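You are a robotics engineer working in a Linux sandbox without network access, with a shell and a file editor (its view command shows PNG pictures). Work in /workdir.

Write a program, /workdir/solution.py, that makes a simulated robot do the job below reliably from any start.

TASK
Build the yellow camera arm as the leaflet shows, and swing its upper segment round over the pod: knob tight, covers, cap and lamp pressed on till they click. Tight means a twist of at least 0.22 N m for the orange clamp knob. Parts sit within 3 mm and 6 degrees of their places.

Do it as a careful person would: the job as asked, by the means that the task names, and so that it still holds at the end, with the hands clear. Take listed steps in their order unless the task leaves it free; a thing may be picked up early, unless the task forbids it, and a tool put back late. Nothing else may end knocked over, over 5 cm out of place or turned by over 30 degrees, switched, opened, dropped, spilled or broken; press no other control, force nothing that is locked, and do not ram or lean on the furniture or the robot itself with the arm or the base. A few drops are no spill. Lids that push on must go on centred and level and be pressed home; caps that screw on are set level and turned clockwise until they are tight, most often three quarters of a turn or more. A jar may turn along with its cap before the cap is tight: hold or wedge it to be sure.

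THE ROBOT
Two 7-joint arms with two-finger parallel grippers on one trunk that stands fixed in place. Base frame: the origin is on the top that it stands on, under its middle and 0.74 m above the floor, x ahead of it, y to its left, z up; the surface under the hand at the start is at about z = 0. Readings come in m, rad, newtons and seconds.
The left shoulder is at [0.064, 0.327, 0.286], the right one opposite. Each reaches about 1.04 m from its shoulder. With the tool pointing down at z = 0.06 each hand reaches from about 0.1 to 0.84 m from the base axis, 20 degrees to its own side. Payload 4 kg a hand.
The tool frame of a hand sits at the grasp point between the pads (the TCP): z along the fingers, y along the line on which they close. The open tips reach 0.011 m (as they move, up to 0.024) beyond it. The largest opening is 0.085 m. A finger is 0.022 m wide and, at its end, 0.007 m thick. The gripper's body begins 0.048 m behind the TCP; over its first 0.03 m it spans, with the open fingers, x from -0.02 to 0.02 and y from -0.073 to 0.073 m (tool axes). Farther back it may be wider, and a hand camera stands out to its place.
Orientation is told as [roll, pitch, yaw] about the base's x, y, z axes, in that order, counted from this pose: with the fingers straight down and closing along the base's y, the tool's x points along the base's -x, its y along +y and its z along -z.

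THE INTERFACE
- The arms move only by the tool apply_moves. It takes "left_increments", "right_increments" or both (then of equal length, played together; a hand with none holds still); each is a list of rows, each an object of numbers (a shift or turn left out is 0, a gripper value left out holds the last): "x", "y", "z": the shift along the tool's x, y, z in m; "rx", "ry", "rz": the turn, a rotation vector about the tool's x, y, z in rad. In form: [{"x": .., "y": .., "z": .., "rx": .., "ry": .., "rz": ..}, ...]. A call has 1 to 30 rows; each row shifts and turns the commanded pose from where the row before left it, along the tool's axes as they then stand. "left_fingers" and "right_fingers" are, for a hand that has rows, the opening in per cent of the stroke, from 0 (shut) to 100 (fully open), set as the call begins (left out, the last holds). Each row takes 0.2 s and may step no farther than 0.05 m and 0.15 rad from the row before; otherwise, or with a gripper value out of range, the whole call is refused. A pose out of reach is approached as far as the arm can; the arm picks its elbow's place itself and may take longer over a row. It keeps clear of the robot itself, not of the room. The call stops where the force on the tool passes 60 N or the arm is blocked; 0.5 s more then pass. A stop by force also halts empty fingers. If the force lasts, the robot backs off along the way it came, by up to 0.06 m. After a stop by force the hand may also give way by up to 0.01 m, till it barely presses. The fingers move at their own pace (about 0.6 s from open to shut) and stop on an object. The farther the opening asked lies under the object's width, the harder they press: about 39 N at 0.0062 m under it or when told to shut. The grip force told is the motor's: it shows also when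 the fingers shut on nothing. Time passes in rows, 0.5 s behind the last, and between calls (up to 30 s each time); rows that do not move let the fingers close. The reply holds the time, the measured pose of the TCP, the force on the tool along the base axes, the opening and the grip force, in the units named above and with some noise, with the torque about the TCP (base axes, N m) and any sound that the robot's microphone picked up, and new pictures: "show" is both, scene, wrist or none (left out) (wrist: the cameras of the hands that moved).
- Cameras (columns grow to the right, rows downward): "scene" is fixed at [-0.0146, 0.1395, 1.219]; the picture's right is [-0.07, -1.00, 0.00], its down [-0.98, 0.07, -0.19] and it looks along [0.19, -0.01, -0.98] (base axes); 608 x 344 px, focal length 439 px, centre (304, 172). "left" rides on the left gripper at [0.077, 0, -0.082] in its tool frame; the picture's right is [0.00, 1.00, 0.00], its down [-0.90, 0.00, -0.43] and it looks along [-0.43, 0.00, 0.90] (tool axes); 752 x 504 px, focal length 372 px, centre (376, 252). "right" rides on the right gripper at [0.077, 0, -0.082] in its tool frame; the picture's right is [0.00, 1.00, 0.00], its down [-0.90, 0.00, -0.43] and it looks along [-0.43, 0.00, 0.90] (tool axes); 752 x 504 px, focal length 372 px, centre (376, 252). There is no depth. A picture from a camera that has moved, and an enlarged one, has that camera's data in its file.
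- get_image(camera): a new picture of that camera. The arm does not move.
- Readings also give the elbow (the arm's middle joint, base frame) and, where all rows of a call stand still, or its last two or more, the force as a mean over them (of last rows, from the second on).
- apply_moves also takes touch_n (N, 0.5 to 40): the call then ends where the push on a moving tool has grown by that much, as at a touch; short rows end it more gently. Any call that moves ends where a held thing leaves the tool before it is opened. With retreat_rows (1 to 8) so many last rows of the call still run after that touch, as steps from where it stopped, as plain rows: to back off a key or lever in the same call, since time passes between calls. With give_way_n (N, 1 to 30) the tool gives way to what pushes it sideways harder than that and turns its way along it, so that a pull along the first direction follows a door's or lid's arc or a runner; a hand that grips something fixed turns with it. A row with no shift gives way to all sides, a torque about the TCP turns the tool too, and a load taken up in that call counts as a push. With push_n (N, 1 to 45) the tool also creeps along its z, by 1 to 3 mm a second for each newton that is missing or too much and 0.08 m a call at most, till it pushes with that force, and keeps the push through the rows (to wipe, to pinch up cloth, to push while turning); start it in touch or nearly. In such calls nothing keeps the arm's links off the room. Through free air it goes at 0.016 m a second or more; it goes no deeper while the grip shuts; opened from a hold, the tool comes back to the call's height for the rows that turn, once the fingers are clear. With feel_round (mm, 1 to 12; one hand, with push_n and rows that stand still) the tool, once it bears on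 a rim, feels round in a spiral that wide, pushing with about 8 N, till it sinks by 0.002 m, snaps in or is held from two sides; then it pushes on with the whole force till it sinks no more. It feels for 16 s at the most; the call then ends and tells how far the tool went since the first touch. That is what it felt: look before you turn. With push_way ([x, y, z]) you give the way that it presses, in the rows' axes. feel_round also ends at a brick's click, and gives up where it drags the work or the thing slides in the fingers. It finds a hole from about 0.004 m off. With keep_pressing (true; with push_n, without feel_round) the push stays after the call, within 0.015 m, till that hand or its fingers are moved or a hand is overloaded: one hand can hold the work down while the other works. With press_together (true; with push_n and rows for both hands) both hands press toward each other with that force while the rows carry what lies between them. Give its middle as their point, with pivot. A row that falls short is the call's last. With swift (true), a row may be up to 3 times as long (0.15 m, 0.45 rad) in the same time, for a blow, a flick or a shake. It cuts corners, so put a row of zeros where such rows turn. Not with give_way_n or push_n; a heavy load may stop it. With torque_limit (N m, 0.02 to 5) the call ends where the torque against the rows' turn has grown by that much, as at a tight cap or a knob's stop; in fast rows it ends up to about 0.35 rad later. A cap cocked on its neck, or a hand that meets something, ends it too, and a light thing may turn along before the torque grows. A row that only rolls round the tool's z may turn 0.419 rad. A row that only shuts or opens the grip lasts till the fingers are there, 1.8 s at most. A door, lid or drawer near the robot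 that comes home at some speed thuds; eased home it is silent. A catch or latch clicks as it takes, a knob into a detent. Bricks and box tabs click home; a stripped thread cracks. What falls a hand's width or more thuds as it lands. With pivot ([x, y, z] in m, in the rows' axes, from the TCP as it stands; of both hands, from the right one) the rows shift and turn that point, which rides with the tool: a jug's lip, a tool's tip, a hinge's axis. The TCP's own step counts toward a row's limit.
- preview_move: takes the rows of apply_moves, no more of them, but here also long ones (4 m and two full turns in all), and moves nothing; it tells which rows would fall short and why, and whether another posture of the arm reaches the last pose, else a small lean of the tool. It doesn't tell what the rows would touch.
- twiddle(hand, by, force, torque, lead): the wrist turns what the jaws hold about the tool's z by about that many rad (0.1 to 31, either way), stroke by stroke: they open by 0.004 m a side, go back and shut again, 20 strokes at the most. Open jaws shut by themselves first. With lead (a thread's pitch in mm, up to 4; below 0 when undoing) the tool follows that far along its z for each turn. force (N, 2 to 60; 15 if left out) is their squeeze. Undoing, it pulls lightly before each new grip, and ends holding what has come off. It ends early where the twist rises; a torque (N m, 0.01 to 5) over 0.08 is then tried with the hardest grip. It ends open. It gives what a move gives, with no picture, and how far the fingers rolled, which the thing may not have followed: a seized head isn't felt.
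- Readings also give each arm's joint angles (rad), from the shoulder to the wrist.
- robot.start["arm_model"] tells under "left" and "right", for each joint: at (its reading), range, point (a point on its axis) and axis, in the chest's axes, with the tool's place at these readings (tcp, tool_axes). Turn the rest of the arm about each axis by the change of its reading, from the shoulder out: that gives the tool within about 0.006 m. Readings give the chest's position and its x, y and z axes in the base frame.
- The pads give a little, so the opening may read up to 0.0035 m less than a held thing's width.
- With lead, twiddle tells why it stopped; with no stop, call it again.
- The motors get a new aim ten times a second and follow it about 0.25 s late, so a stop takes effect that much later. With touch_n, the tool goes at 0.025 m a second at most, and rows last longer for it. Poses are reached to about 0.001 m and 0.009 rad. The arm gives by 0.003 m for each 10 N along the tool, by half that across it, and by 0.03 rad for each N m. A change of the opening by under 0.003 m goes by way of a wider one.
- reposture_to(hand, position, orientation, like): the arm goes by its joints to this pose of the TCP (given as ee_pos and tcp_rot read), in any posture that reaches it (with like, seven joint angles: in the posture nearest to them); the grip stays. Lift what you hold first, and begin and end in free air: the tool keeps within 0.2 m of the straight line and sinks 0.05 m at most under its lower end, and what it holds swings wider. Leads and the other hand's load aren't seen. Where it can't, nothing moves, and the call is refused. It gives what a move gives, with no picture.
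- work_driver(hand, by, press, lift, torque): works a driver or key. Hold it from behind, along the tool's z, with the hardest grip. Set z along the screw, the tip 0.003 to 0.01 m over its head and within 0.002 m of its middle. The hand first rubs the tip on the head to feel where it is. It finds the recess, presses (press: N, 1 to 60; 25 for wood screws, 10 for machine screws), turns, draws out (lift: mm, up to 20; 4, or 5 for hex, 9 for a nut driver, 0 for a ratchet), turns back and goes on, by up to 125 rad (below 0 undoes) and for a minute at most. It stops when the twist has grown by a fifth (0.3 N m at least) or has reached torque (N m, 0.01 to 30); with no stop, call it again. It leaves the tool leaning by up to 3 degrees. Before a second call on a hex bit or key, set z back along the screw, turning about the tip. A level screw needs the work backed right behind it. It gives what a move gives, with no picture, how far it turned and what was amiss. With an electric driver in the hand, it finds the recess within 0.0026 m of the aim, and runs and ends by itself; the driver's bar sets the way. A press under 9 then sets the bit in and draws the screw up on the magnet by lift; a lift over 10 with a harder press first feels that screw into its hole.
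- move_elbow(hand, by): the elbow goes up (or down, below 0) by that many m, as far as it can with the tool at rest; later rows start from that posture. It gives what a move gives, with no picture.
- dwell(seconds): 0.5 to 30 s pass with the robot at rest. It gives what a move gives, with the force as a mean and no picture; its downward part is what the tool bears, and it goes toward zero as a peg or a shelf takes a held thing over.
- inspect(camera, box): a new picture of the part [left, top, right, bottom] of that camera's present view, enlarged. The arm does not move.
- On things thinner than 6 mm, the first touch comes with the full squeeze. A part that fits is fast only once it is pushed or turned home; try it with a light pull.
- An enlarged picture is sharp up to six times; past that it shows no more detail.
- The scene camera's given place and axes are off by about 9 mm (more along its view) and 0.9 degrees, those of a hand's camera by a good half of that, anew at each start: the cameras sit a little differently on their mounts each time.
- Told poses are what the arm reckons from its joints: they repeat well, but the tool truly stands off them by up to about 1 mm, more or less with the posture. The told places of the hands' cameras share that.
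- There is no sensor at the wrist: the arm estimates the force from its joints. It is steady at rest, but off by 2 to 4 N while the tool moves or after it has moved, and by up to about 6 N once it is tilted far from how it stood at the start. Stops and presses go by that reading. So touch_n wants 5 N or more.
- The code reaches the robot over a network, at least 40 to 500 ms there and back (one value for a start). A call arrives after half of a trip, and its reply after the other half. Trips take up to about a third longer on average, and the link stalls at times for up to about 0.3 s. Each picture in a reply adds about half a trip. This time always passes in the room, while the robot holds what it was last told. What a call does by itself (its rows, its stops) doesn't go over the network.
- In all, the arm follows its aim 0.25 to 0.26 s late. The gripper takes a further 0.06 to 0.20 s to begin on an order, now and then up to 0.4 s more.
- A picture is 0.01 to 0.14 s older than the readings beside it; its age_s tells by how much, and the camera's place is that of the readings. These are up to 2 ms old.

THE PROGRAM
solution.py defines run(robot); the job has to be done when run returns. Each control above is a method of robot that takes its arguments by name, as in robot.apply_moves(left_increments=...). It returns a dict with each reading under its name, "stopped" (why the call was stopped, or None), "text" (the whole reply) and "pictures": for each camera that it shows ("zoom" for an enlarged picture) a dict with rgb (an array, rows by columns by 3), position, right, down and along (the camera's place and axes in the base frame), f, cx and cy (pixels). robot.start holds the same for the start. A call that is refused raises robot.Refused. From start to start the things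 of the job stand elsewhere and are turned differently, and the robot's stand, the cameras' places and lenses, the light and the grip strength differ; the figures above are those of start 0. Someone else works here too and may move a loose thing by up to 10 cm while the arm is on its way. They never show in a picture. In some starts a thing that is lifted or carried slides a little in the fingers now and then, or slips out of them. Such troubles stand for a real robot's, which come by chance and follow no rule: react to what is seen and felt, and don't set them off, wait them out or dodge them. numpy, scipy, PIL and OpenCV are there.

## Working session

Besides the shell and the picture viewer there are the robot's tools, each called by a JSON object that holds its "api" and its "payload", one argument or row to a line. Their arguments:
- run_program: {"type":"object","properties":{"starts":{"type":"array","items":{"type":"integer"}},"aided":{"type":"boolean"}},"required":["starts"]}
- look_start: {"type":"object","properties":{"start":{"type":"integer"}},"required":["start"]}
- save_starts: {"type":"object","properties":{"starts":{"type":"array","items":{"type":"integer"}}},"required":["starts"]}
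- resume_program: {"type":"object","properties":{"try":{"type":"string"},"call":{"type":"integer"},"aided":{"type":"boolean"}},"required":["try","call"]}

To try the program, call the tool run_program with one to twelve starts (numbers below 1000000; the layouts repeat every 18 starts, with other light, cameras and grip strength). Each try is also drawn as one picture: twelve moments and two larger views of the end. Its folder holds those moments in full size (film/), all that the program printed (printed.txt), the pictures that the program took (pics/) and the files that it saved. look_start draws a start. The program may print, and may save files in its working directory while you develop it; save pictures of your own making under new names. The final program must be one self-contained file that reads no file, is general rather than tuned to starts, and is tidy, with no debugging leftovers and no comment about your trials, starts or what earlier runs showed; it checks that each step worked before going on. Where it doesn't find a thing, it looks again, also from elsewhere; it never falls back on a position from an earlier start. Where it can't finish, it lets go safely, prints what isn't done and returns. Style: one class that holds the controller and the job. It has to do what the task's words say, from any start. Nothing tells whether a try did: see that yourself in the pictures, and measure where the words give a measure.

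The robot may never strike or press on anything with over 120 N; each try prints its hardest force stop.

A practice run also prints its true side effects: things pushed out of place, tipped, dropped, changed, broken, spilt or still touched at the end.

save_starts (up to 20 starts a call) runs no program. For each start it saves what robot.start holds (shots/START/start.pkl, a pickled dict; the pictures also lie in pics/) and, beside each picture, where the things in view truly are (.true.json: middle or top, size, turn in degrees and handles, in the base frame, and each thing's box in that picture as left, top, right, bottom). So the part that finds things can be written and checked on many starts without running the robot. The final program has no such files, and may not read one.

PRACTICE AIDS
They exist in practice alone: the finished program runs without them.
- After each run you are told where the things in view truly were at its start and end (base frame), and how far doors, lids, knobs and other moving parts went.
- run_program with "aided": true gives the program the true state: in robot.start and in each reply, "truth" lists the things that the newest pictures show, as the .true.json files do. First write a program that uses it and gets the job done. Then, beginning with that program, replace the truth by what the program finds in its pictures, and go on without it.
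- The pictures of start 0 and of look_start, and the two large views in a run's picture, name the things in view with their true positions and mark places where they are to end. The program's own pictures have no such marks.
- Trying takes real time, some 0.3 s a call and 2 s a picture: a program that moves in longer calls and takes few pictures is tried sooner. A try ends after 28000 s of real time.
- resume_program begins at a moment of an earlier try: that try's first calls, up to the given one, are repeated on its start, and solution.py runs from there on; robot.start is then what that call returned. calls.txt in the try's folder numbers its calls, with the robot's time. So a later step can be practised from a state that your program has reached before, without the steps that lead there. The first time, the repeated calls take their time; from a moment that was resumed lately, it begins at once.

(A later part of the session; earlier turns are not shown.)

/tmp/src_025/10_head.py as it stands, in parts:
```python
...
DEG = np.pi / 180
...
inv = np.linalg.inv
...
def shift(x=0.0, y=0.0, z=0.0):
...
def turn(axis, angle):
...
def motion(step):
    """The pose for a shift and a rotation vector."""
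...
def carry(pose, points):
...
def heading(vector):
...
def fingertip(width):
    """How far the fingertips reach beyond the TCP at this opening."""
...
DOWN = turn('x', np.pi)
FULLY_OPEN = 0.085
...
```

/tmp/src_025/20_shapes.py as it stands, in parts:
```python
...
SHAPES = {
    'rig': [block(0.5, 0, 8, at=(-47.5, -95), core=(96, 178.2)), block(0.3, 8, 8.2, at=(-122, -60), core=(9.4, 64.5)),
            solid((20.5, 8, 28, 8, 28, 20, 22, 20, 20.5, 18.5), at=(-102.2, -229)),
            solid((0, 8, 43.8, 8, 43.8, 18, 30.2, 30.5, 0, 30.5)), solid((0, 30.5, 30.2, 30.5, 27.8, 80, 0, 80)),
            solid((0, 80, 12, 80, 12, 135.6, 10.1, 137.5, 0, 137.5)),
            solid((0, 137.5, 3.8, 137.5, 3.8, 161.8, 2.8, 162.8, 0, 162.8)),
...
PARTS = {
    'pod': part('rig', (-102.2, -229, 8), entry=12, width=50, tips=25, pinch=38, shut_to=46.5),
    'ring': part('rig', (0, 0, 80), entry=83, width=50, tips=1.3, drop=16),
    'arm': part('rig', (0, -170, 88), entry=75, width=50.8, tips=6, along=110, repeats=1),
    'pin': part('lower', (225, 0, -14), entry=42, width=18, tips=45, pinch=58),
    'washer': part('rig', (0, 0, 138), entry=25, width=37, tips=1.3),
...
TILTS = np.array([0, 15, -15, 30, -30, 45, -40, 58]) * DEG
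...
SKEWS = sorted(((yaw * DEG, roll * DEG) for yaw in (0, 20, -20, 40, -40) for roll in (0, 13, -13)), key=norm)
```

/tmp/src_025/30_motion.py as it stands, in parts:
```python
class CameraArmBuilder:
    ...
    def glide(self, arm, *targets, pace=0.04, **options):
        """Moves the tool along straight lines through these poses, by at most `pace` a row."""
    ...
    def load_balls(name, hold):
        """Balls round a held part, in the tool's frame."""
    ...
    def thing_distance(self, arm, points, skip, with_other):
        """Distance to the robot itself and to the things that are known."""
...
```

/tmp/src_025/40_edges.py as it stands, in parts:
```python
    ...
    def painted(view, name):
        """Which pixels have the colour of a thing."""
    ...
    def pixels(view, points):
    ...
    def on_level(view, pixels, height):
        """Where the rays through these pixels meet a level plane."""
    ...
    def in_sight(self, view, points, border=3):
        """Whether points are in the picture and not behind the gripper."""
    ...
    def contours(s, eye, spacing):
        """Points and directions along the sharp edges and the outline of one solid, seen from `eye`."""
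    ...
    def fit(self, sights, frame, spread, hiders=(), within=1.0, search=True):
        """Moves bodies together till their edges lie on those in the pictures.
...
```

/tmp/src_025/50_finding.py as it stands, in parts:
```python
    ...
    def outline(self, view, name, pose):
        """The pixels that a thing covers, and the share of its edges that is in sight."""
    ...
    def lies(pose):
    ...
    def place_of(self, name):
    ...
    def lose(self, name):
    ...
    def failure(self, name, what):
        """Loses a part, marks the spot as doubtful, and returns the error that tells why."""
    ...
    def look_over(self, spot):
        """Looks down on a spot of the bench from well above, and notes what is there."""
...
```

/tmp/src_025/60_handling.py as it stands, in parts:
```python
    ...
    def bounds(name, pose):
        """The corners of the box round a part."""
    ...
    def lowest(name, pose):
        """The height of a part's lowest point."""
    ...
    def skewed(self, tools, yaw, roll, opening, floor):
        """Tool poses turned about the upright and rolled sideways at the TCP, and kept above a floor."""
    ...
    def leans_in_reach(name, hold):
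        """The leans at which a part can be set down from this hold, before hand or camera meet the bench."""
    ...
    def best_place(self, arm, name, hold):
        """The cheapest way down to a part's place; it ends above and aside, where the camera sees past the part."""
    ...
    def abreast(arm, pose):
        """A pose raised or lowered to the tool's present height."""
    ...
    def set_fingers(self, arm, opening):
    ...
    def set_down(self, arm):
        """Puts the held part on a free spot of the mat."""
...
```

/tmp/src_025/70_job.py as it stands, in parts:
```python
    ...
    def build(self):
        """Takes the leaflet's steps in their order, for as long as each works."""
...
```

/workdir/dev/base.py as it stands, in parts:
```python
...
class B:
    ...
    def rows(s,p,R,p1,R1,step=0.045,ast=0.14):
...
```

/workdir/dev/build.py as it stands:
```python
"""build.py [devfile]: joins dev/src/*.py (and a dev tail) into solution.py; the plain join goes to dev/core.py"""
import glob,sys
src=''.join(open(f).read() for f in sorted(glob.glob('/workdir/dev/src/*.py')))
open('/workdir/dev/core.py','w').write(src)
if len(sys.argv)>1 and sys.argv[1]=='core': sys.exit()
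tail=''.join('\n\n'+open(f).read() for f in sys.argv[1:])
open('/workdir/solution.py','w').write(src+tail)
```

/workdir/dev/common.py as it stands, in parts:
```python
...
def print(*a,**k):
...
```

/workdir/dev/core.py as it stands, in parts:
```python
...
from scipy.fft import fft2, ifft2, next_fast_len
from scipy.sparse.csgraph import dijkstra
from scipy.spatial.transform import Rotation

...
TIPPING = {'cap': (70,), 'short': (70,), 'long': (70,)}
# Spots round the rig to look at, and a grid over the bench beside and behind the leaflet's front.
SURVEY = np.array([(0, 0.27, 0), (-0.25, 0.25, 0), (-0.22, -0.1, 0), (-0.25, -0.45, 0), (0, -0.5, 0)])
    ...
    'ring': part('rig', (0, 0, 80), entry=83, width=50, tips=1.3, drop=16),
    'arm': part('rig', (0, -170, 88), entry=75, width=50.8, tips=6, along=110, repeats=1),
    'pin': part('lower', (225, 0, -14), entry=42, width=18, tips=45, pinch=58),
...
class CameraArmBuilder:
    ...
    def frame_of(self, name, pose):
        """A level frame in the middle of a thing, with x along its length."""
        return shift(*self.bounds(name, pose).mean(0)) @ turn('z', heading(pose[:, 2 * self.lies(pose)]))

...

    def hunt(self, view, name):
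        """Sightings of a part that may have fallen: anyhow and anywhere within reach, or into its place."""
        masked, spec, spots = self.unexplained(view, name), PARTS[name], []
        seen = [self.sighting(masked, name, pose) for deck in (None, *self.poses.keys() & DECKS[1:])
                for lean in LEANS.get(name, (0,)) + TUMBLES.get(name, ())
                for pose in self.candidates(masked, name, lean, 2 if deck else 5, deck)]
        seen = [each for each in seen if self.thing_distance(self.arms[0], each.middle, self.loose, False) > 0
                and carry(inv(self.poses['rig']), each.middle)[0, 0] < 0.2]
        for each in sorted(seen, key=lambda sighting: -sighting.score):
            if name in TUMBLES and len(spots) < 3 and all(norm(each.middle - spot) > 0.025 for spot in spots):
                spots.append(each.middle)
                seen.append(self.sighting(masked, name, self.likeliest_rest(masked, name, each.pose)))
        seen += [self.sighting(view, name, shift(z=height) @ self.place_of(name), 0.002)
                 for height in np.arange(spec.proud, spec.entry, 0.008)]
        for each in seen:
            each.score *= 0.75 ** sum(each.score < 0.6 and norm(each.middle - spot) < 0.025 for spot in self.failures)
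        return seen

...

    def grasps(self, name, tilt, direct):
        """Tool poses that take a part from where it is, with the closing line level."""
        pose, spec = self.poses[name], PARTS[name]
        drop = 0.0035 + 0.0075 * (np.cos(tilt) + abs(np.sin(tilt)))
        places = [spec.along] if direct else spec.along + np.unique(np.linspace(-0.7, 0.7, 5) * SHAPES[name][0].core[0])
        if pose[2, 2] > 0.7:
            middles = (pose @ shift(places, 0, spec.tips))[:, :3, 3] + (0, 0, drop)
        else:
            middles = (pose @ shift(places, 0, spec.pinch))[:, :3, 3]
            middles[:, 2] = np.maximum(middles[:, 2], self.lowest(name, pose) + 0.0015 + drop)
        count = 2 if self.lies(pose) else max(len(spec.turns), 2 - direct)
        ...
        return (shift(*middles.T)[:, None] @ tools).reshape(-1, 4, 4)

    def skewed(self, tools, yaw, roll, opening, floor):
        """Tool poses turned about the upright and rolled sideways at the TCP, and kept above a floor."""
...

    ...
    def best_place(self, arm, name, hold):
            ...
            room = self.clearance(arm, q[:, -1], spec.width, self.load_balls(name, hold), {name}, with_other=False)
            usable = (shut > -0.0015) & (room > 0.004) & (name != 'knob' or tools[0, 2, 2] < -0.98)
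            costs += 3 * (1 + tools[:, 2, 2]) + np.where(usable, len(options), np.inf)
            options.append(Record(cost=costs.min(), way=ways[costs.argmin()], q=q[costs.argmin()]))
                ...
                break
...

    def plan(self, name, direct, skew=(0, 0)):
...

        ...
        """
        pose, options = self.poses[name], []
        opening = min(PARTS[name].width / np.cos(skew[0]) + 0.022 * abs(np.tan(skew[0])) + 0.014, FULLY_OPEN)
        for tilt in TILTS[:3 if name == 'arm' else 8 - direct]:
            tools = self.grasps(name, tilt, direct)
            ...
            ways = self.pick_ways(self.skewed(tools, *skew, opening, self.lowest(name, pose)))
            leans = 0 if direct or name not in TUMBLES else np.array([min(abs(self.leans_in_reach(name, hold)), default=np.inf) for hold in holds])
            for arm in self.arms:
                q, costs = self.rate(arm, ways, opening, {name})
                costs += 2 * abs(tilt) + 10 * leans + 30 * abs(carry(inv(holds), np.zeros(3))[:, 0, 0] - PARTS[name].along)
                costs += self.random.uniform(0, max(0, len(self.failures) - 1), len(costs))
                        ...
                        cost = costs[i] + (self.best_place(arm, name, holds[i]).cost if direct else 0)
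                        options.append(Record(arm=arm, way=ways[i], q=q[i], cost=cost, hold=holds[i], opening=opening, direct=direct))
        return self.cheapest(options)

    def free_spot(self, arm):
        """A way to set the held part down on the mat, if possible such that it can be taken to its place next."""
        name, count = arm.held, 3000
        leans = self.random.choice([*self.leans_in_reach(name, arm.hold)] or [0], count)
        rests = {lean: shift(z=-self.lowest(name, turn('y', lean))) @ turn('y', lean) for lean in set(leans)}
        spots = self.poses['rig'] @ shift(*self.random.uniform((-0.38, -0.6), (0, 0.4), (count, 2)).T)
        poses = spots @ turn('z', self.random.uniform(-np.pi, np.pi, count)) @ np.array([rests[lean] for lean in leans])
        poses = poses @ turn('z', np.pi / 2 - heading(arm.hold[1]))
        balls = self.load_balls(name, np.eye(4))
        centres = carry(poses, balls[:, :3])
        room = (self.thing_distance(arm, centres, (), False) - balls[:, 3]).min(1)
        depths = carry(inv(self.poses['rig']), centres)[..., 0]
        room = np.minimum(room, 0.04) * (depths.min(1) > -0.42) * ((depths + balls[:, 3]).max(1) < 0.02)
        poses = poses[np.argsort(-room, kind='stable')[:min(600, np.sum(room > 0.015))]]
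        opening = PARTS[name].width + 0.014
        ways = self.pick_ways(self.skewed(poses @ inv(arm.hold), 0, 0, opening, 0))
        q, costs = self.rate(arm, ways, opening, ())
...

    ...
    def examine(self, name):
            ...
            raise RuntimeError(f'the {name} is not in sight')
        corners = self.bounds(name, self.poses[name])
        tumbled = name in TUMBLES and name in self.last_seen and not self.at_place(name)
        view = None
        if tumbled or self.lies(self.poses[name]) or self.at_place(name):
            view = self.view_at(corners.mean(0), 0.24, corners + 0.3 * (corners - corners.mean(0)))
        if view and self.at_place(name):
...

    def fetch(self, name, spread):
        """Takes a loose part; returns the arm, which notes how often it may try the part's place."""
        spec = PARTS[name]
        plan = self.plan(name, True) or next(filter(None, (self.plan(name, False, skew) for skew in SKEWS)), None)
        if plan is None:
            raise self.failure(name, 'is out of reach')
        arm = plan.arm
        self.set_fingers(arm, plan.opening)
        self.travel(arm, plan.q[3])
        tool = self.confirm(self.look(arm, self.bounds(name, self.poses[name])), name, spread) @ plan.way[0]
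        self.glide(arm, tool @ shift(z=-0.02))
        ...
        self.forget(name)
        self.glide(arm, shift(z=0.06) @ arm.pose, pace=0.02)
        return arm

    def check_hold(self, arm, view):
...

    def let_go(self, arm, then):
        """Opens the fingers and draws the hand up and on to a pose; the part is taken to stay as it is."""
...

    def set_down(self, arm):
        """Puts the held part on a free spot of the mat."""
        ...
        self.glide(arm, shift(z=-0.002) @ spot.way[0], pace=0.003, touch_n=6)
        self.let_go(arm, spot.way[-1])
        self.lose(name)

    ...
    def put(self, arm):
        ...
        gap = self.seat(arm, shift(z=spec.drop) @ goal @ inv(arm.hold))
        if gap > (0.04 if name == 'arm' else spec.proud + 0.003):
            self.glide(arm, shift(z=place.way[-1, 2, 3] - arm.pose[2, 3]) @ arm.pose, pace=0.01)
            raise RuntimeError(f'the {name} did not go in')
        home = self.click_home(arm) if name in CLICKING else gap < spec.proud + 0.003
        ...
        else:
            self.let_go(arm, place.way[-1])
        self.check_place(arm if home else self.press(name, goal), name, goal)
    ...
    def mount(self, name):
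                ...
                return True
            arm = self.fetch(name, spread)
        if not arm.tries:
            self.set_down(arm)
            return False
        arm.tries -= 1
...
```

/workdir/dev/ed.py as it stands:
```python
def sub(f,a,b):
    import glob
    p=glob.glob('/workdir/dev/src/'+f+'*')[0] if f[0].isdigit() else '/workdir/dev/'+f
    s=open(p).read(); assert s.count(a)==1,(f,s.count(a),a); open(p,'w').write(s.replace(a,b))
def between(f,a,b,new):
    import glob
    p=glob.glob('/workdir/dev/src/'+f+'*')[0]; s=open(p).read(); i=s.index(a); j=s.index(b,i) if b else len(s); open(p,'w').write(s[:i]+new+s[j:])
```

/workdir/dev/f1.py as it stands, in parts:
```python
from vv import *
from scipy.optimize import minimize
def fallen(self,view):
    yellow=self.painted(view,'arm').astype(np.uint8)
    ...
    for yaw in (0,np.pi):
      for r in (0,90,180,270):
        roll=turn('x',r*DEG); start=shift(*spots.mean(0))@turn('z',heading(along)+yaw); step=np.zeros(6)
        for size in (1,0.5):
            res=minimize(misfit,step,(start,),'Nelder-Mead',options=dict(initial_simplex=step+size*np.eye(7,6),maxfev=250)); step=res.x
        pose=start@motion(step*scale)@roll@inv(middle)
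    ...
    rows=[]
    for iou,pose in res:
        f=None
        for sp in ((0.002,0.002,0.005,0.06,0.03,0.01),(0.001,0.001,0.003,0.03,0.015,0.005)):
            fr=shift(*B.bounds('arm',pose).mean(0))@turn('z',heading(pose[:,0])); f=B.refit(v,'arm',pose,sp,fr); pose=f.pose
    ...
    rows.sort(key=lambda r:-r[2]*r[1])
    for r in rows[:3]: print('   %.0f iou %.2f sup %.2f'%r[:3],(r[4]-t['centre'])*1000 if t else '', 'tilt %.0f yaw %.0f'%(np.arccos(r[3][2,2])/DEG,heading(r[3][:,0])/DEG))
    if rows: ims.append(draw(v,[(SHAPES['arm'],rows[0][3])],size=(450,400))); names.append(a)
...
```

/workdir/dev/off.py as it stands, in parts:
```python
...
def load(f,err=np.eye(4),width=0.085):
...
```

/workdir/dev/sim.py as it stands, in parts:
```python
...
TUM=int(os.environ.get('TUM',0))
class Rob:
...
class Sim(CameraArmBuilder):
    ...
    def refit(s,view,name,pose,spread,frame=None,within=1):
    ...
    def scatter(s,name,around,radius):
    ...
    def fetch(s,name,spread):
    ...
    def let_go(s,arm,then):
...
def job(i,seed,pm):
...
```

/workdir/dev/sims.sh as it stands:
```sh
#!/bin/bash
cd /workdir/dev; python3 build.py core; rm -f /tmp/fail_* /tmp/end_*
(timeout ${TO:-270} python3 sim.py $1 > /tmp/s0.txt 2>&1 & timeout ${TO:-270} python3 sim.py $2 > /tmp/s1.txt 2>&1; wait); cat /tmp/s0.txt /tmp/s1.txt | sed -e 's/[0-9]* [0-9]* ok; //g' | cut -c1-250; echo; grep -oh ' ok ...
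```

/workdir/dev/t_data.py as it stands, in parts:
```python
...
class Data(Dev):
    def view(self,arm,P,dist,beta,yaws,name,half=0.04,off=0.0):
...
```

View /workdir/dev/t.png

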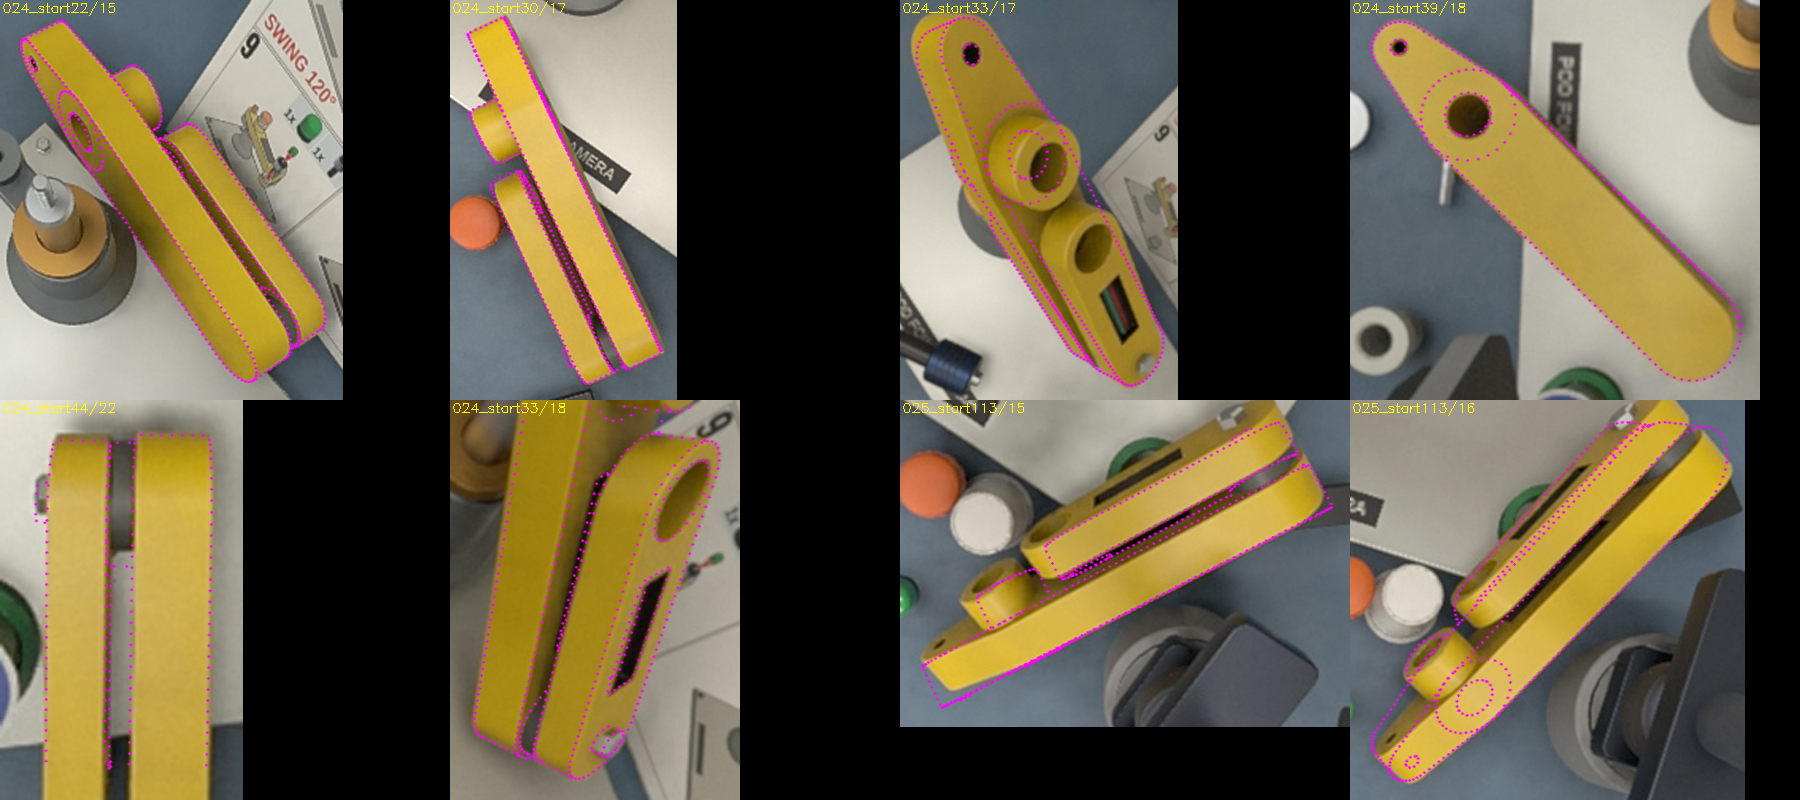

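```bash
cd /workdir/dev; sed -i 's/for r in (0,90,180,270):/for r in range(0,360,30):/; s/for size in (1,0.5):/for size in (1,0.6,0.3):/; s/maxfev=250/maxfev=200/' f1.py
python3 - <<'E'
s=open('/workdir/dev/f1.py').read()
s=s.replace("for iou,pose in res:","for iou,pose in sorted(res,key=lambda r:-r[0])[:8]:")
s=s.replace("for sp in ((0.002,0.002,0.005,0.06,0.03,0.01),(0.001,0.001,0.003,0.03,0.015,0.005)):","for sp in [(0.002,0.002,0.005,0.06,0.03,0.01)]*2+[(0.001,0.001,0.003,0.03,0.015,0.005)]:")
s=s.replace("    for r in rows[:3]","    print('  %.1fs'%(time.time()-t1))\n    for r in rows[:3]")
open('/workdir/dev/f1.py','w').write(s)
E
python3 f1.py 024_start22/15 024_start30/17 024_start33/17 024_start39/18 024_start44/22 024_start33/18 025_start113/15 025_start113/16
```

```text
024_start22/15 2.7s ([0.523, 0.108, 0.028], 103, -97.0)
  1.9s
   220 iou 0.97 sup 0.84 [ 1.59  1.18 -0.11] tilt 101 yaw 83
   222 iou 0.97 sup 0.84 [1.53 1.22 0.14] tilt 101 yaw 83
   67 iou 0.89 sup 0.59 [-4.97  0.29 -9.35] tilt 169 yaw 83
024_start30/17 2.8s ([0.288, 0.078, 0.031], 95, -119.0)
  1.9s
   219 iou 0.92 sup 0.80 [-4.02  3.88 -7.17] tilt 84 yaw 60
   209 iou 0.92 sup 0.81 [-2.01  2.61 -2.23] tilt 89 yaw 60
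   204 iou 0.92 sup 0.80 [-1.82  2.94 -2.55] tilt 89 yaw 60
024_start33/17 2.8s ([0.458, 0.211, 0.12], 50, -93.0)
  1.5s
   15 iou 0.90 sup 0.39 [-0.8  37.32  9.9 ] tilt 153 yaw -96
   16 iou 0.89 sup 0.39 [ -0.02   5.91 -15.87] tilt 139 yaw 91
   3 iou 0.85 sup 0.36 [ 14.06  36.51 -13.75] tilt 159 yaw -92
024_start39/18 2.7s ([0.341, -0.026, 0.045], 177, -42.0)
  1.7s
   118 iou 0.97 sup 0.75 [-1.93  0.65 -7.38] tilt 180 yaw 138
   103 iou 0.97 sup 0.72 [-0.64 -0.32  1.42] tilt 173 yaw 139
   73 iou 0.97 sup 0.67 [ -6.68  -4.48 -10.35] tilt 165 yaw 137
024_start44/22 2.6s ([0.412, -0.108, 0.033], 90, 83.0)
  1.1s
   96 iou 0.92 sup 0.86 [-0.85  2.77  2.1 ] tilt 90 yaw -97
   19 iou 0.83 sup 0.77 [ -7.55  -3.45 -35.24] tilt 145 yaw -96
   68 iou 0.89 sup 0.72 [ 0.88 14.41 23.34] tilt 90 yaw -97
024_start33/18 2.9s ([0.458, 0.211, 0.12], 50, -93.0)
  1.4s
   116 iou 0.91 sup 0.63 [10.3   0.56 -8.6 ] tilt 48 yaw 85
   15 iou 0.84 sup 0.44 [-25.06  13.58  44.71] tilt 142 yaw 80
   12 iou 0.84 sup 0.41 [ 4.46 26.12 -2.32] tilt 157 yaw 72
025_start113/15 2.9s ([0.042, 0.094, 0.04], 78, -25.0)
  1.9s
   286 iou 0.88 sup 0.85 [ 1.92 -1.05  0.84] tilt 79 yaw 155
   104 iou 0.83 sup 0.58 [  1.79 -14.15  -6.34] tilt 107 yaw 151
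   110 iou 0.87 sup 0.55 [  5.16  -6.1  -11.92] tilt 79 yaw 153
025_start113/16 2.9s ([0.042, 0.094, 0.04], 78, -25.0)
  1.9s
   266 iou 0.92 sup 0.82 [ 1.72 -0.12  3.38] tilt 79 yaw 155
   140 iou 0.89 sup 0.64 [-0.96 -9.58 -0.15] tilt 103 yaw 154
   132 iou 0.89 sup 0.62 [-1.26 -9.12  1.07] tilt 103 yaw 153
```

```bash
cd /workdir/dev; cat > e2.py <<'E'
from ed import *
sub('10',"from scipy.sparse.csgraph import dijkstra\n","from scipy.optimize import minimize\n")
sub('20',"tips=6, along=110, repeats=1)","tips=6, along=110, pinch=29.1, repeats=1)")
sub('50',"turn('z', heading(pose[:, 2 * self.lies(pose)]))","turn('z', heading(pose[:, 2 * self.lies(pose) * (name != 'arm')]))")
sub('50','''    def hunt(self, view, name):
''','''    def yellow_patch(self, view):
        """The pixels of the largest yellow patch in a view, if it is larger than a drawing on the leaflet."""
        yellow = cv2.morphologyEx(self.painted(view, 'arm').astype(np.uint8), cv2.MORPH_OPEN, np.ones((5, 5), np.uint8))
        _, labels, figures, _ = cv2.connectedComponentsWithStats(cv2.morphologyEx(yellow, cv2.MORPH_CLOSE, np.ones((11, 11), np.uint8)))
        areas = figures[:, cv2.CC_STAT_AREA] * (np.arange(len(figures)) > 0)
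        return (labels == areas.argmax()) & (areas.max() > (0.07 * view.f / view.pose[2, 3]) ** 2)

    def outline_fits(self, view, patch):
        """Poses of the yellow arm, from all rolls, in which it covers a patch and little else; the best come first."""
        spots, eye = self.on_level(view, np.argwhere(patch)[::7, ::-1], 0.04), view.pose[:3, 3]
        along = np.linalg.svd(spots - spots.mean(0), full_matrices=False)[2][0]
        sight = (spots.mean(0) - eye) * np.clip(0.26 / np.ptp(spots @ along), 0.7, 1)
        grid = np.dstack(np.meshgrid(*(np.arange(0, count, 2) for count in patch.shape[::-1])))
        weights = self.in_sight(view, self.on_level(view, grid, 0.04)) * (1 - 2 * patch[::2, ::2].astype('f4'))
        rims = [self.contours(s, np.ones(3), 0.006)[:, :3] for s in SHAPES['arm'] if not s.hollow]
        centred = shift(*-self.bounds('arm', np.eye(4)).mean(0))

        def pose_at(step, yaw, roll):
            level = shift(*eye + sight * (1 + 0.06 * step[2])) @ turn('z', heading(along) + yaw)
            return level @ motion(step * (0.012, 0.012, 0, 0.3, 0.2, 0.1)) @ turn('x', roll) @ centred

        def misfit(*where):
            pose, covered = pose_at(*where), np.zeros(weights.shape, np.uint8)
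            for rim in rims:
                cv2.fillConvexPoly(covered, cv2.convexHull(np.int32(8 * self.pixels(view, carry(pose, rim)))), 1, shift=4)
            return np.sum(weights * covered)

        fits = []
        for start in ((yaw, roll) for yaw in (0, np.pi) for roll in np.arange(0, 360, 30) * DEG):
            step = np.zeros(6)
            for size in (1, 0.6, 0.3):
                step = minimize(misfit, step, start, 'Nelder-Mead', options=dict(initial_simplex=step + size * np.eye(7, 6), maxfev=200)).x
            fits.append((misfit(step, *start), pose_at(step, *start)))
        return [pose for _, pose in sorted(fits, key=lambda fit: fit[0])]

    def fallen_arm(self, view):
        """Sightings of the yellow arm in any pose at all: it may lie overturned and lean on other things."""
        patch, seen = self.yellow_patch(view), []
        for pose in self.outline_fits(view, patch)[:12] if patch.any() else ():
            for share in (1, 1, 0.5):
                found = self.refit(view, 'arm', pose, share * np.array(ANY_WAY))
                pose = found.pose
            mask, shown = self.outline(view, 'arm', pose)
            seen.append(Record(name='arm', pose=pose, middle=self.bounds('arm', pose).mean(0),
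                               score=0.85 * found.support * shown * mask[patch].mean()))
        return seen

    def hunt(self, view, name):
''')
sub('50','''                 for height in np.arange(spec.proud, spec.entry, 0.008)]
''','''                 for height in np.arange(spec.proud, spec.entry, 0.008)]
        seen += self.fallen_arm(view) if name == 'arm' else []
''')
sub('20','''# Spots round the rig''','''# The doubt about the six motions of the yellow arm after a fall.
ANY_WAY = (0.002, 0.002, 0.005, 0.06, 0.03, 0.01)
# Spots round the rig''')
between('60','    def grasps(self, name, tilt, direct):','    def skewed(','''    def on_side(self, name):
        """Whether this is the yellow arm, lying so that the fingers have to close across both its segments."""
        return name == 'arm' and abs(self.poses[name][2, 1]) > 0.7

    def grasps(self, name, tilt, direct):
        """Tool poses that take a part from where it is, with the pads square to it."""
        pose, spec = self.poses[name], PARTS[name]
        drop = 0.0035 + 0.0075 * (np.cos(tilt) + abs(np.sin(tilt)))
        places = [spec.along] if direct else spec.along + np.unique(np.linspace(-0.7, 0.7, 5) * SHAPES[name][0].core[0])
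        upright = pose[2, 2] > 0.7
        middles = (pose @ shift(places, 0, spec.tips if upright else spec.pinch))[:, None, :3, 3]
        rise = drop if upright else np.maximum(self.lowest(name, pose) + 0.0015 + drop - middles[..., 2], 0.008 * (name == 'arm'))
        count = 2 if self.lies(pose) else max(len(spec.turns), 2 - direct)
        lines = (pose @ turn('x', self.on_side(name) * np.pi / 2) @ turn('z', np.arange(count) * 2 * np.pi / count))[:, :3, 1]
        tools = turn('z', heading(lines) - np.pi / 2) @ turn('x', np.arcsin(lines[:, 2])) @ shift(z=rise) @ DOWN @ turn('y', tilt)
        return (shift(*np.moveaxis(middles, -1, 0)) @ tools @ shift(z=0.011 - fingertip(spec.width))).reshape(-1, 4, 4)

''')
sub('60','''            usable = (shut > -0.0015) & (room > 0.004) & (name != 'knob' or tools[0, 2, 2] < -0.98)
''','''            usable = (shut > -0.0015) & (room > 0.004) & (abs(hold[1, 2]) < 0.2) & (name != 'knob' or hold[2, 2] < -0.98)
''')
sub('60','''        pose, options = self.poses[name], []
        opening = min(PARTS[name].width / np.cos(skew[0]) + 0.022 * abs(np.tan(skew[0])) + 0.014, FULLY_OPEN)
''','''        pose, width, options = self.poses[name], PARTS[name].width + 0.01 * self.on_side(name), []
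        opening = min(width / np.cos(skew[0]) + 0.022 * abs(np.tan(skew[0])) + 0.014, FULLY_OPEN)
''')
sub('60','''            leans = 0 if direct''','''            offsets = carry(inv(holds), np.zeros(3))[:, 0, 0] - PARTS[name].along
            drags = 1.2 * offsets * (name == 'arm') * (abs(offsets) > 0.02)
            ways[:, -1, :2, 3] += np.outer(drags, pose[:2, 0])
            leans = 0 if direct''')
sub('60','''30 * abs(carry(inv(holds), np.zeros(3))[:, 0, 0] - PARTS[name].along)''','''30 * abs(offsets)''')
sub('60','''options.append(Record(arm=arm, way=ways[i], q=q[i], cost=cost, hold=holds[i], opening=opening, direct=direct))''',
 '''options.append(Record(arm=arm, way=ways[i], q=q[i], cost=cost, hold=holds[i], opening=opening,
                                              direct=direct, drag=drags[i]))''')
between('60','''        """A way to set the held part down on the mat''','''        balls = self.load_balls(name, np.eye(4))''','''        """A way to set the held part down on the mat, if possible such that it can be taken to its place next.

        An overturned yellow arm is let go on its edge, from where it tips a quarter turn towards upright.
        """
        name, count = arm.held, 3000
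        if name == 'arm':
            roll = np.arctan2(-arm.hold[2, 1], -arm.hold[2, 2])
            rests = turn('x', [roll - np.clip(roll, -53 * DEG, 53 * DEG)])
        else:
            rests = turn('y', [*self.leans_in_reach(name, arm.hold)] or [0]) @ turn('z', np.pi / 2 - heading(arm.hold[1]))
        rests = [shift(z=-self.lowest(name, rest)) @ rest for rest in rests]
        spots = self.poses['rig'] @ shift(*self.random.uniform((-0.38, -0.6), (0, 0.4), (count, 2)).T)
        poses = spots @ turn('z', self.random.uniform(-np.pi, np.pi, count)) @ self.random.choice(rests, count)
''')
sub('60','''        opening = PARTS[name].width + 0.014
''','''        opening = max(PARTS[name].width, arm.width) + 0.014
''')
sub('60','''        corners = self.bounds(name, self.poses[name])
        tumbled =''','''        corners = self.bounds(name, self.poses[name])
        if name == 'arm' and self.poses[name][2, 2] < 1 - 1e-6:
            self.look_over(corners.mean(0))
            return ANY_WAY
        tumbled =''')
between('60','    def fetch(self, name, spread):','''        arm = plan.arm
        self.set_fingers(arm, plan.opening)''','''    def fetch(self, name, spread):
        """Takes a loose part; returns the arm, which notes how often it may try the part's place.

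        Where the yellow arm can't be gripped in its middle, it is not lifted but drawn along the bench.
        """
        spec = PARTS[name]
        plan = self.plan(name, True) or next(filter(None, (self.plan(name, False, skew) for skew in SKEWS)), None)
        if plan is None:
            raise self.failure(name, 'is out of reach')
''')
sub('60','''        self.glide(arm, shift(z=0.06) @ arm.pose, pace=0.02)
        return arm
''','''        if plan.drag:
            self.glide(arm, shift(z=0.002) @ self.abreast(arm, plan.way[-1]), pace=0.005, touch_n=15)
            self.let_go(arm, shift(z=0.06) @ arm.pose)
            self.lose(name)
            return None
        self.glide(arm, shift(z=0.06) @ arm.pose, pace=0.02)
        return arm
''')
between('60','    def let_go(self, arm, then):','    def set_down(','''    def let_go(self, arm, *way):
        """Opens the fingers and draws the hand back through these poses; the part is taken to stay as it is."""
        name, arm.held = arm.held, None
        self.poses[name] = arm.pose @ arm.hold
        self.set_fingers(arm, max(PARTS[name].width, arm.width) + 0.01)
        self.glide(arm, *way, pace=0.015)

''')
sub('60','''        self.let_go(arm, spot.way[-1])''','''        self.let_go(arm, spot.way[3 if name == 'arm' else 4])''')
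sub('60','''        if gap > (0.04 if name == 'arm' else spec.proud + 0.003):
            self.glide(arm, shift(z=place.way[-1, 2, 3] - arm.pose[2, 3]) @ arm.pose, pace=0.01)
''','''        above = shift(z=place.way[-1, 2, 3] - arm.pose[2, 3]) @ arm.pose
        if gap > (0.04 if name == 'arm' else spec.proud + 0.003):
            self.glide(arm, above, pace=0.01)
''')
sub('60','''            self.let_go(arm, place.way[-1])''','''            self.let_go(arm, above, place.way[-1])''')
sub('70','''            arm = self.fetch(name, spread)
''','''            arm = self.fetch(name, spread)
            if arm is None:
                return False
''')
E
grep -c dijkstra src/*; python3 e2.py; python3 build.py core; cat sim.py
```

```text
src/10_head.py:1
src/20_shapes.py:0
src/30_motion.py:0
src/40_edges.py:0
src/50_finding.py:0
src/60_handling.py:0
src/70_job.py:0
"""kinematic stand-in: tests planning over whole jobs with moved and dropped parts"""
from sd import *
import traceback, builtins, warnings; warnings.simplefilter('ignore')
TUM=int(os.environ.get('TUM',0))
class Rob:
    class Refused(Exception): pass
    def __init__(s,i):
        s.start=Fake(i).start; s.b=None; s.r=dict(s.start); s.turned=0; s.worst=[]; s.t=0
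    def reply(s,**k):
        return {**s.r,'stopped':None,**k}
    def setq(s,arm,q):
        T=s.b.forward(arm,q)[0]
        s.r[arm.side+'_joint angles']=q.tolist(); s.r[arm.side+'_ee_pos']=T[:3,3].tolist()
        s.r[arm.side+'_tcp_rot']=Rotation.from_matrix(T[:3,:3]*(-1,1,-1)).as_euler('xyz').tolist()
    def apply_moves(s,**k):
        side='left' if 'left_increments' in k else 'right'; arm=s.b.arms[side=='right']; q=arm.q; T=s.b.forward(arm,q)[0]; qs=[]
        for r in k[side+'_increments']:
            st=np.array([r[c] for c in('x','y','z','rx','ry','rz')])
            if norm(st[:3])>0.05 or norm(st[3:])>0.15: raise s.Refused('row')
            T=T@motion(st); q=s.b.approach(arm,q,T,3); qs.append(q); s.t+=0.2
        s.t+=0.7
        sl=s.b.slack(arm,np.array(qs)).min()
        if sl<-0.1: s.worst.append(('slack',round(sl,2),s.b.to_do[0]))
        s.setq(arm,q)
        if side+'_fingers' in k:
            w=k[side+'_fingers']*0.00085; n=s.b.to_do[0]; g=0
            if n in PARTS and w<PARTS[n].width-0.002 and s.b.grabbing: w,g=PARTS[n].width,20
            s.r[side+'_width']=w; s.r[side+'_gripper_force']=g
        return s.reply(heard='snap')
    def reposture_to(s,hand,position,orientation,like):
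        s.setq(s.b.arms[hand=='right'],np.array(like)); s.t+=5; return s.reply()
    def dwell(s,**k): return s.reply()
    def twiddle(s,hand,by,**k):
        arm=s.b.arms[hand=='right']; s.apply_moves(**{hand+'_increments':[dict(x=0,y=0,z=0,rx=0,ry=0,rz=by/20)]*20}); s.turned+=by
        return s.reply(**{'fingers rolled':by,'stopped':'rose torque' if s.turned>38 else None})
class Sim(CameraArmBuilder):
    grabbing=False
    def log(s,*a): pass
    def look(s,arm,points=None): return Record(pose=arm.pose@arm.lens)
    def refit(s,view,name,pose,spread,frame=None,within=1):
        return Record(move=np.eye(4),step=np.zeros(6),support=1,pose=pose,count=100)
    def notice(s,view):
        for n in s.loose:
            if n in s.true and n not in s.poses:
                s.poses[n]=s.true[n]; s.sightings.append(Record(name=n,pose=s.true[n],middle=s.bounds(n,s.true[n]).mean(0),score=0.9))
    def scatter(s,name,around,radius):
        for _ in range(200):
            rest=s.template(name,s.rng.choice(LEANS.get(name,(0,))+TUMBLES.get(name,())*TUM)).rest
            p=shift(*(around[:2]+s.rng.uniform(-radius,radius,2)))@turn('z',s.rng.uniform(0,6.3))@rest
            balls=s.load_balls(name,p); up=s.over('rig',balls[:,:3])
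            if up.all(): p=shift(z=0.008)@p; balls=s.load_balls(name,p)
            P=dict(s.poses); P.pop(name,None); s.poses,P=P,s.poses
            ok=(s.thing_distance(s.arms[0],balls[:,:3]+(0,0,0.03*up.all()),(),False)-balls[:,3]).min()>0.012 and (s.room_distance(balls[:,:3]*(1,1,0)+(0,0,0.05))).min()>0.04 and carry(inv(s.poses['rig']),balls[:,:3])[:,0].min()>-0.42
            s.poses=P
            if ok: return p
        return s.true[name]
    def examine(s,name):
        if name in s.poses and name not in s.last_seen and s.rng.random()<s.pm:
            s.true[name]=s.scatter(name,s.poses[name][:3,3],0.07); s.lose(name)
        return super().examine(name)
    def likeliest_rest(s,view,name,pose): return pose
    def fetch(s,name,spread):
        s.grabbing=True
        try: return super().fetch(name,spread)
        finally: s.grabbing=False
    def let_go(s,arm,then):
        P=arm.pose@arm.hold
        if arm.held in TIPPING and 0.1<P[2,2]<0.6: P=shift(*P[:2,3])@turn('z',heading(P[:,1])-np.pi/2)
        if P[2,3]<0.07 and not s.over('rig',P[:3,3])[0]: P=shift(z=-s.lowest(arm.held,P))@P
        s.true[arm.held]=P; super().let_go(arm,then)
    def travel(s,arm,goal):
        st=pickle.dumps({k:v for k,v in vars(s).items() if k not in('robot','troubles')})
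        try: return super().travel(arm,goal)
        except RuntimeError:
            s.nf+=1; pickle.dump((st,arm.side,goal,()),open('/tmp/fail_%s_%d.pkl'%(s.tag,s.nf),'wb')); raise
def job(i,seed,pm):
    r=Rob(i); b=Sim(r); r.b=b; b.poses,b.clutter=pickle.load(open('/tmp/state%d.pkl'%i,'rb')); b.true=dict(b.poses); b.rng=np.random.default_rng(seed); b.pm=pm; b.tag='%d_%d'%(i,seed); b.nf=0
    b.sightings=[Record(name=n,pose=p,middle=b.bounds(n,p).mean(0),score=0.9) for n,p in b.poses.items() if n!='rig']
    b.troubles=(RuntimeError,r.Refused); msgs=[]; core.print=lambda m:msgs.append(b.to_do[0]+': '+m[9:]); t=time.time()
    try: b.build(); res='FAILED'+' '*15+b.to_do[0] if b.to_do else 'ok'; b.stand_back()
    except Exception as e:
        res='FAILED '+repr(e)
        if not isinstance(e,RuntimeError): traceback.print_exc(limit=-2)
    from collections import Counter
    if res!='ok': pickle.dump((pickle.dumps({k:v for k,v in vars(b).items() if k not in('robot','troubles')}),'left',None,()),open('/tmp/end_%s.pkl'%b.tag,'wb'))
    print(i,seed,res[:6]+res[21:50],*(('%.0fs'%r.t,dict(Counter(msgs)),[(float(w[1]),w[2]) for w in sorted(r.worst)[:1]]) if msgs or r.worst or res!='ok' else ()),end='\n' if msgs or r.worst or res!='ok' else '; ',flush=True)
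if __name__=='__main__':
    for seed in map(int,sys.argv[1:]):
        for i in (1,2,3,5,6,9,10,11,13,14,15,16): job(i,seed,0.7*(seed>0))
```

```bash
cd /workdir/dev; cat > e3.py <<'E'
from ed import *
sub('sim.py',"            p=shift(*(around","            if name=='arm' and TUM:\n                rest=turn('x',s.rng.choice([90,-90,180])*DEG); rest=shift(*-s.bounds(name,rest).mean(0)[:2],-s.lowest(name,rest))@rest\n            p=shift(*(around")
sub('sim.py',"def let_go(s,arm,then):","def let_go(s,arm,*then):")
sub('sim.py',"super().let_go(arm,then)","super().let_go(arm,*then)")
sub('sim.py',"        if P[2,3]<0.07 and","        if arm.held=='arm':\n            a=np.arctan2(P[2,1],P[2,2]); P=P@turn('x',np.round(a/(np.pi/2))*np.pi/2-a)\n        if P[2,3]<0.07 and")
sub('sim.py',"def job(i,seed,pm):","STOP=os.environ.get('STOP')\ndef job(i,seed,pm):")
sub('sim.py',"    try: b.build();","    if STOP: b.to_do=b.to_do[:b.to_do.index(STOP)+1]\n    try: b.build();")
sub('sim.py',"s.true[name]=s.scatter(name,s.poses[name][:3,3],0.07)","s.true[name]=s.scatter(name,s.poses['rig'][:3,3] if name=='arm' and TUM else s.poses[name][:3,3],0.25 if name=='arm' and TUM else 0.07)")
E
python3 e3.py; STOP=arm TO=250 ./sims.sh "0 1 3" "2 4 5";  TUM=1 STOP=arm TO=300 ./sims.sh "1 3" "2 4"
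```

```text
72
5 1 FAILEDarm 689s {'pod: no free way for the right arm.': 1} []
5 3 ok 284s {'arm: no free way for the left arm.': 1} []

47
```

```bash
cd /workdir/dev; cat > s5.py <<'E'
from sim import *
import sim
class S2(Sim):
    def plan(s,name,direct,skew=(0,0)):
        p=super().plan(name,direct,skew)
        if name=='arm' and not any(a.held for a in s.arms) and (p or direct): print('plan',direct,s.bounds(name,s.poses[name]).mean(0),s.poses[name][2,:3],p and (p.arm.side,round(p.cost,1),round(p.drag,3)))
        return p
sim.Sim=S2
job(int(sys.argv[1]),int(sys.argv[2]),0.7)
E
TUM=1 STOP=arm python3 s5.py 5 1 | cut -c1-150 | head -30
```

```text
plan True [0.15 0.17 0.04] [ 0.  0. -1.] None
plan False [0.15 0.17 0.04] [ 0.  0. -1.] ('right', np.float64(0.4), np.float64(-0.0))
plan True [-0.19  0.14  0.03] [ 0. -1.  0.] None
plan False [-0.19  0.14  0.03] [ 0. -1.  0.] ('left', np.float64(4.8), np.float64(0.033))
plan True [-0.19  0.17  0.03] [ 0. -1.  0.] None
plan False [-0.19  0.17  0.03] [ 0. -1.  0.] ('left', np.float64(3.7), np.float64(-0.0))
plan True [-0.11 -0.11  0.03] [-0. -0.  1.] None
plan False [-0.11 -0.11  0.03] [-0. -0.  1.] ('right', np.float64(4.3), np.float64(0.0))
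plan True [-0.17 -0.35  0.03] [0. 0. 1.] None
plan False [-0.17 -0.35  0.03] [0. 0. 1.] ('right', np.float64(1.5), np.float64(0.0))
plan True [-0.14 -0.32  0.03] [ 0. -0.  1.] None
plan False [-0.14 -0.32  0.03] [ 0. -0.  1.] ('right', np.float64(1.9), np.float64(0.0))
plan True [-0.16 -0.35  0.03] [ 0. -0.  1.] None
plan False [-0.16 -0.35  0.03] [ 0. -0.  1.] ('right', np.float64(1.7), np.float64(0.0))
plan True [-0.15 -0.38  0.03] [ 0. -0.  1.] None
plan False [-0.15 -0.38  0.03] [ 0. -0.  1.] ('right', np.float64(1.9), np.float64(0.0))
plan True [-0.06 -0.16  0.03] [ 0. -0.  1.] None
plan False [-0.06 -0.16  0.03] [ 0. -0.  1.] ('left', np.float64(1.3), np.float64(-0.0))
plan True [-0.05  0.74  0.03] [ 0. -0.  1.] None
plan False [-0.05  0.74  0.03] [ 0. -0.  1.] ('left', np.float64(0.0), np.float64(0.0))
plan True [-0.02  0.75  0.03] [ 0. -0.  1.] None
plan False [-0.02  0.75  0.03] [ 0. -0.  1.] ('left', np.float64(0.0), np.float64(0.0))
plan True [0.04 0.73 0.03] [0. 0. 1.] None
plan False [0.04 0.73 0.03] [0. 0. 1.] ('left', np.float64(0.0), np.float64(0.0))
plan True [-0.03  0.72  0.03] [-0.  0.  1.] None
plan False [-0.03  0.72  0.03] [-0.  0.  1.] ('left', np.float64(0.0), np.float64(-0.0))
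plan True [0.02 0.76 0.03] [ 0. -0.  1.] None
plan False [0.02 0.76 0.03] [ 0. -0.  1.] ('left', np.float64(0.0), np.float64(0.0))
5 1 FAILEDarm 689s {'pod: no free way for the right arm.': 1} []
```

```bash
cd /workdir/dev; STOP=arm python3 s5.py 5 0 | cut -c1-150 | head; cat > s6.py <<'E'
from sim import *
r=Rob(5); b=Sim(r); r.b=b; b.poses,b.clutter=pickle.load(open('/tmp/state5.pkl','rb'))
b.poses['pod']=b.place_of('pod'); b.poses['ring']=b.place_of('ring')
for tilt in TILTS[:5]:
    hold=inv(b.grasps('arm',tilt,True)[0])@b.poses['arm']
    print(tilt/DEG,[round(b.best_place(a,'arm',hold).cost,1) for a in b.arms])
rng=np.random.default_rng(0); t=time.time(); n=0
for _ in range(1500):
    p=b.poses['rig']@shift(*rng.uniform((-0.38,-0.6),(0,0.4)))@turn('z',rng.uniform(-3.14,3.14)); b.poses.pop('arm',None)
    balls=b.load_balls('arm',p)
    if (b.thing_distance(b.arms[0],balls[:,:3],(),False)-balls[:,3]).min()<0.015: continue
    d=carry(inv(b.poses['rig']),balls[:,:3])[:,0]
    if d.min()<-0.42 or (d+balls[:,3]).max()>0.02: continue
    b.poses['arm']=p; n+=1; pl=b.plan('arm',True)
    if pl: print(b.bounds('arm',p).mean(0),round(heading(p[:,0])/DEG),pl.arm.side,round(pl.cost,1))
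print(n,time.time()-t)
E
python3 s6.py | awk 'NR<=25; END{print NR, $0}'
```

```text
plan True [-0.17  0.    0.03] [0. 0. 1.] None
plan False [-0.17  0.    0.03] [0. 0. 1.] ('left', np.float64(6.3), np.float64(0.071))
plan True [-0.18  0.07  0.03] [ 0. -0.  1.] None
plan False [-0.18  0.07  0.03] [ 0. -0.  1.] ('left', np.float64(3.7), np.float64(0.0))
plan True [ 0.09 -0.19  0.03] [-0.  0.  1.] None
plan False [ 0.09 -0.19  0.03] [-0.  0.  1.] ('left', np.float64(0.0), np.float64(-0.0))
plan True [ 0.07 -0.19  0.03] [-0. -0.  1.] None
plan False [ 0.07 -0.19  0.03] [-0. -0.  1.] ('left', np.float64(0.1), np.float64(-0.0))
plan True [ 0.17 -0.18  0.03] [0. 0. 1.] None
plan False [ 0.17 -0.18  0.03] [0. 0. 1.] ('left', np.float64(0.1), np.float64(0.0))
0.0 [np.float64(inf), np.float64(1.1)]
14.999999999999998 [np.float64(inf), np.float64(1.2)]
-14.999999999999998 [np.float64(inf), np.float64(inf)]
29.999999999999996 [np.float64(2.0), np.float64(inf)]
-29.999999999999996 [np.float64(inf), np.float64(inf)]
[-0.11 -0.21  0.03] -65 right 6.3
[-0.11  0.3   0.03] 134 right 4.6
[-0.13 -0.18  0.03] -72 right 5.5
[-0.17 -0.07  0.03] -101 right 7.9
184 5.812402963638306
10 184 5.812402963638306
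```

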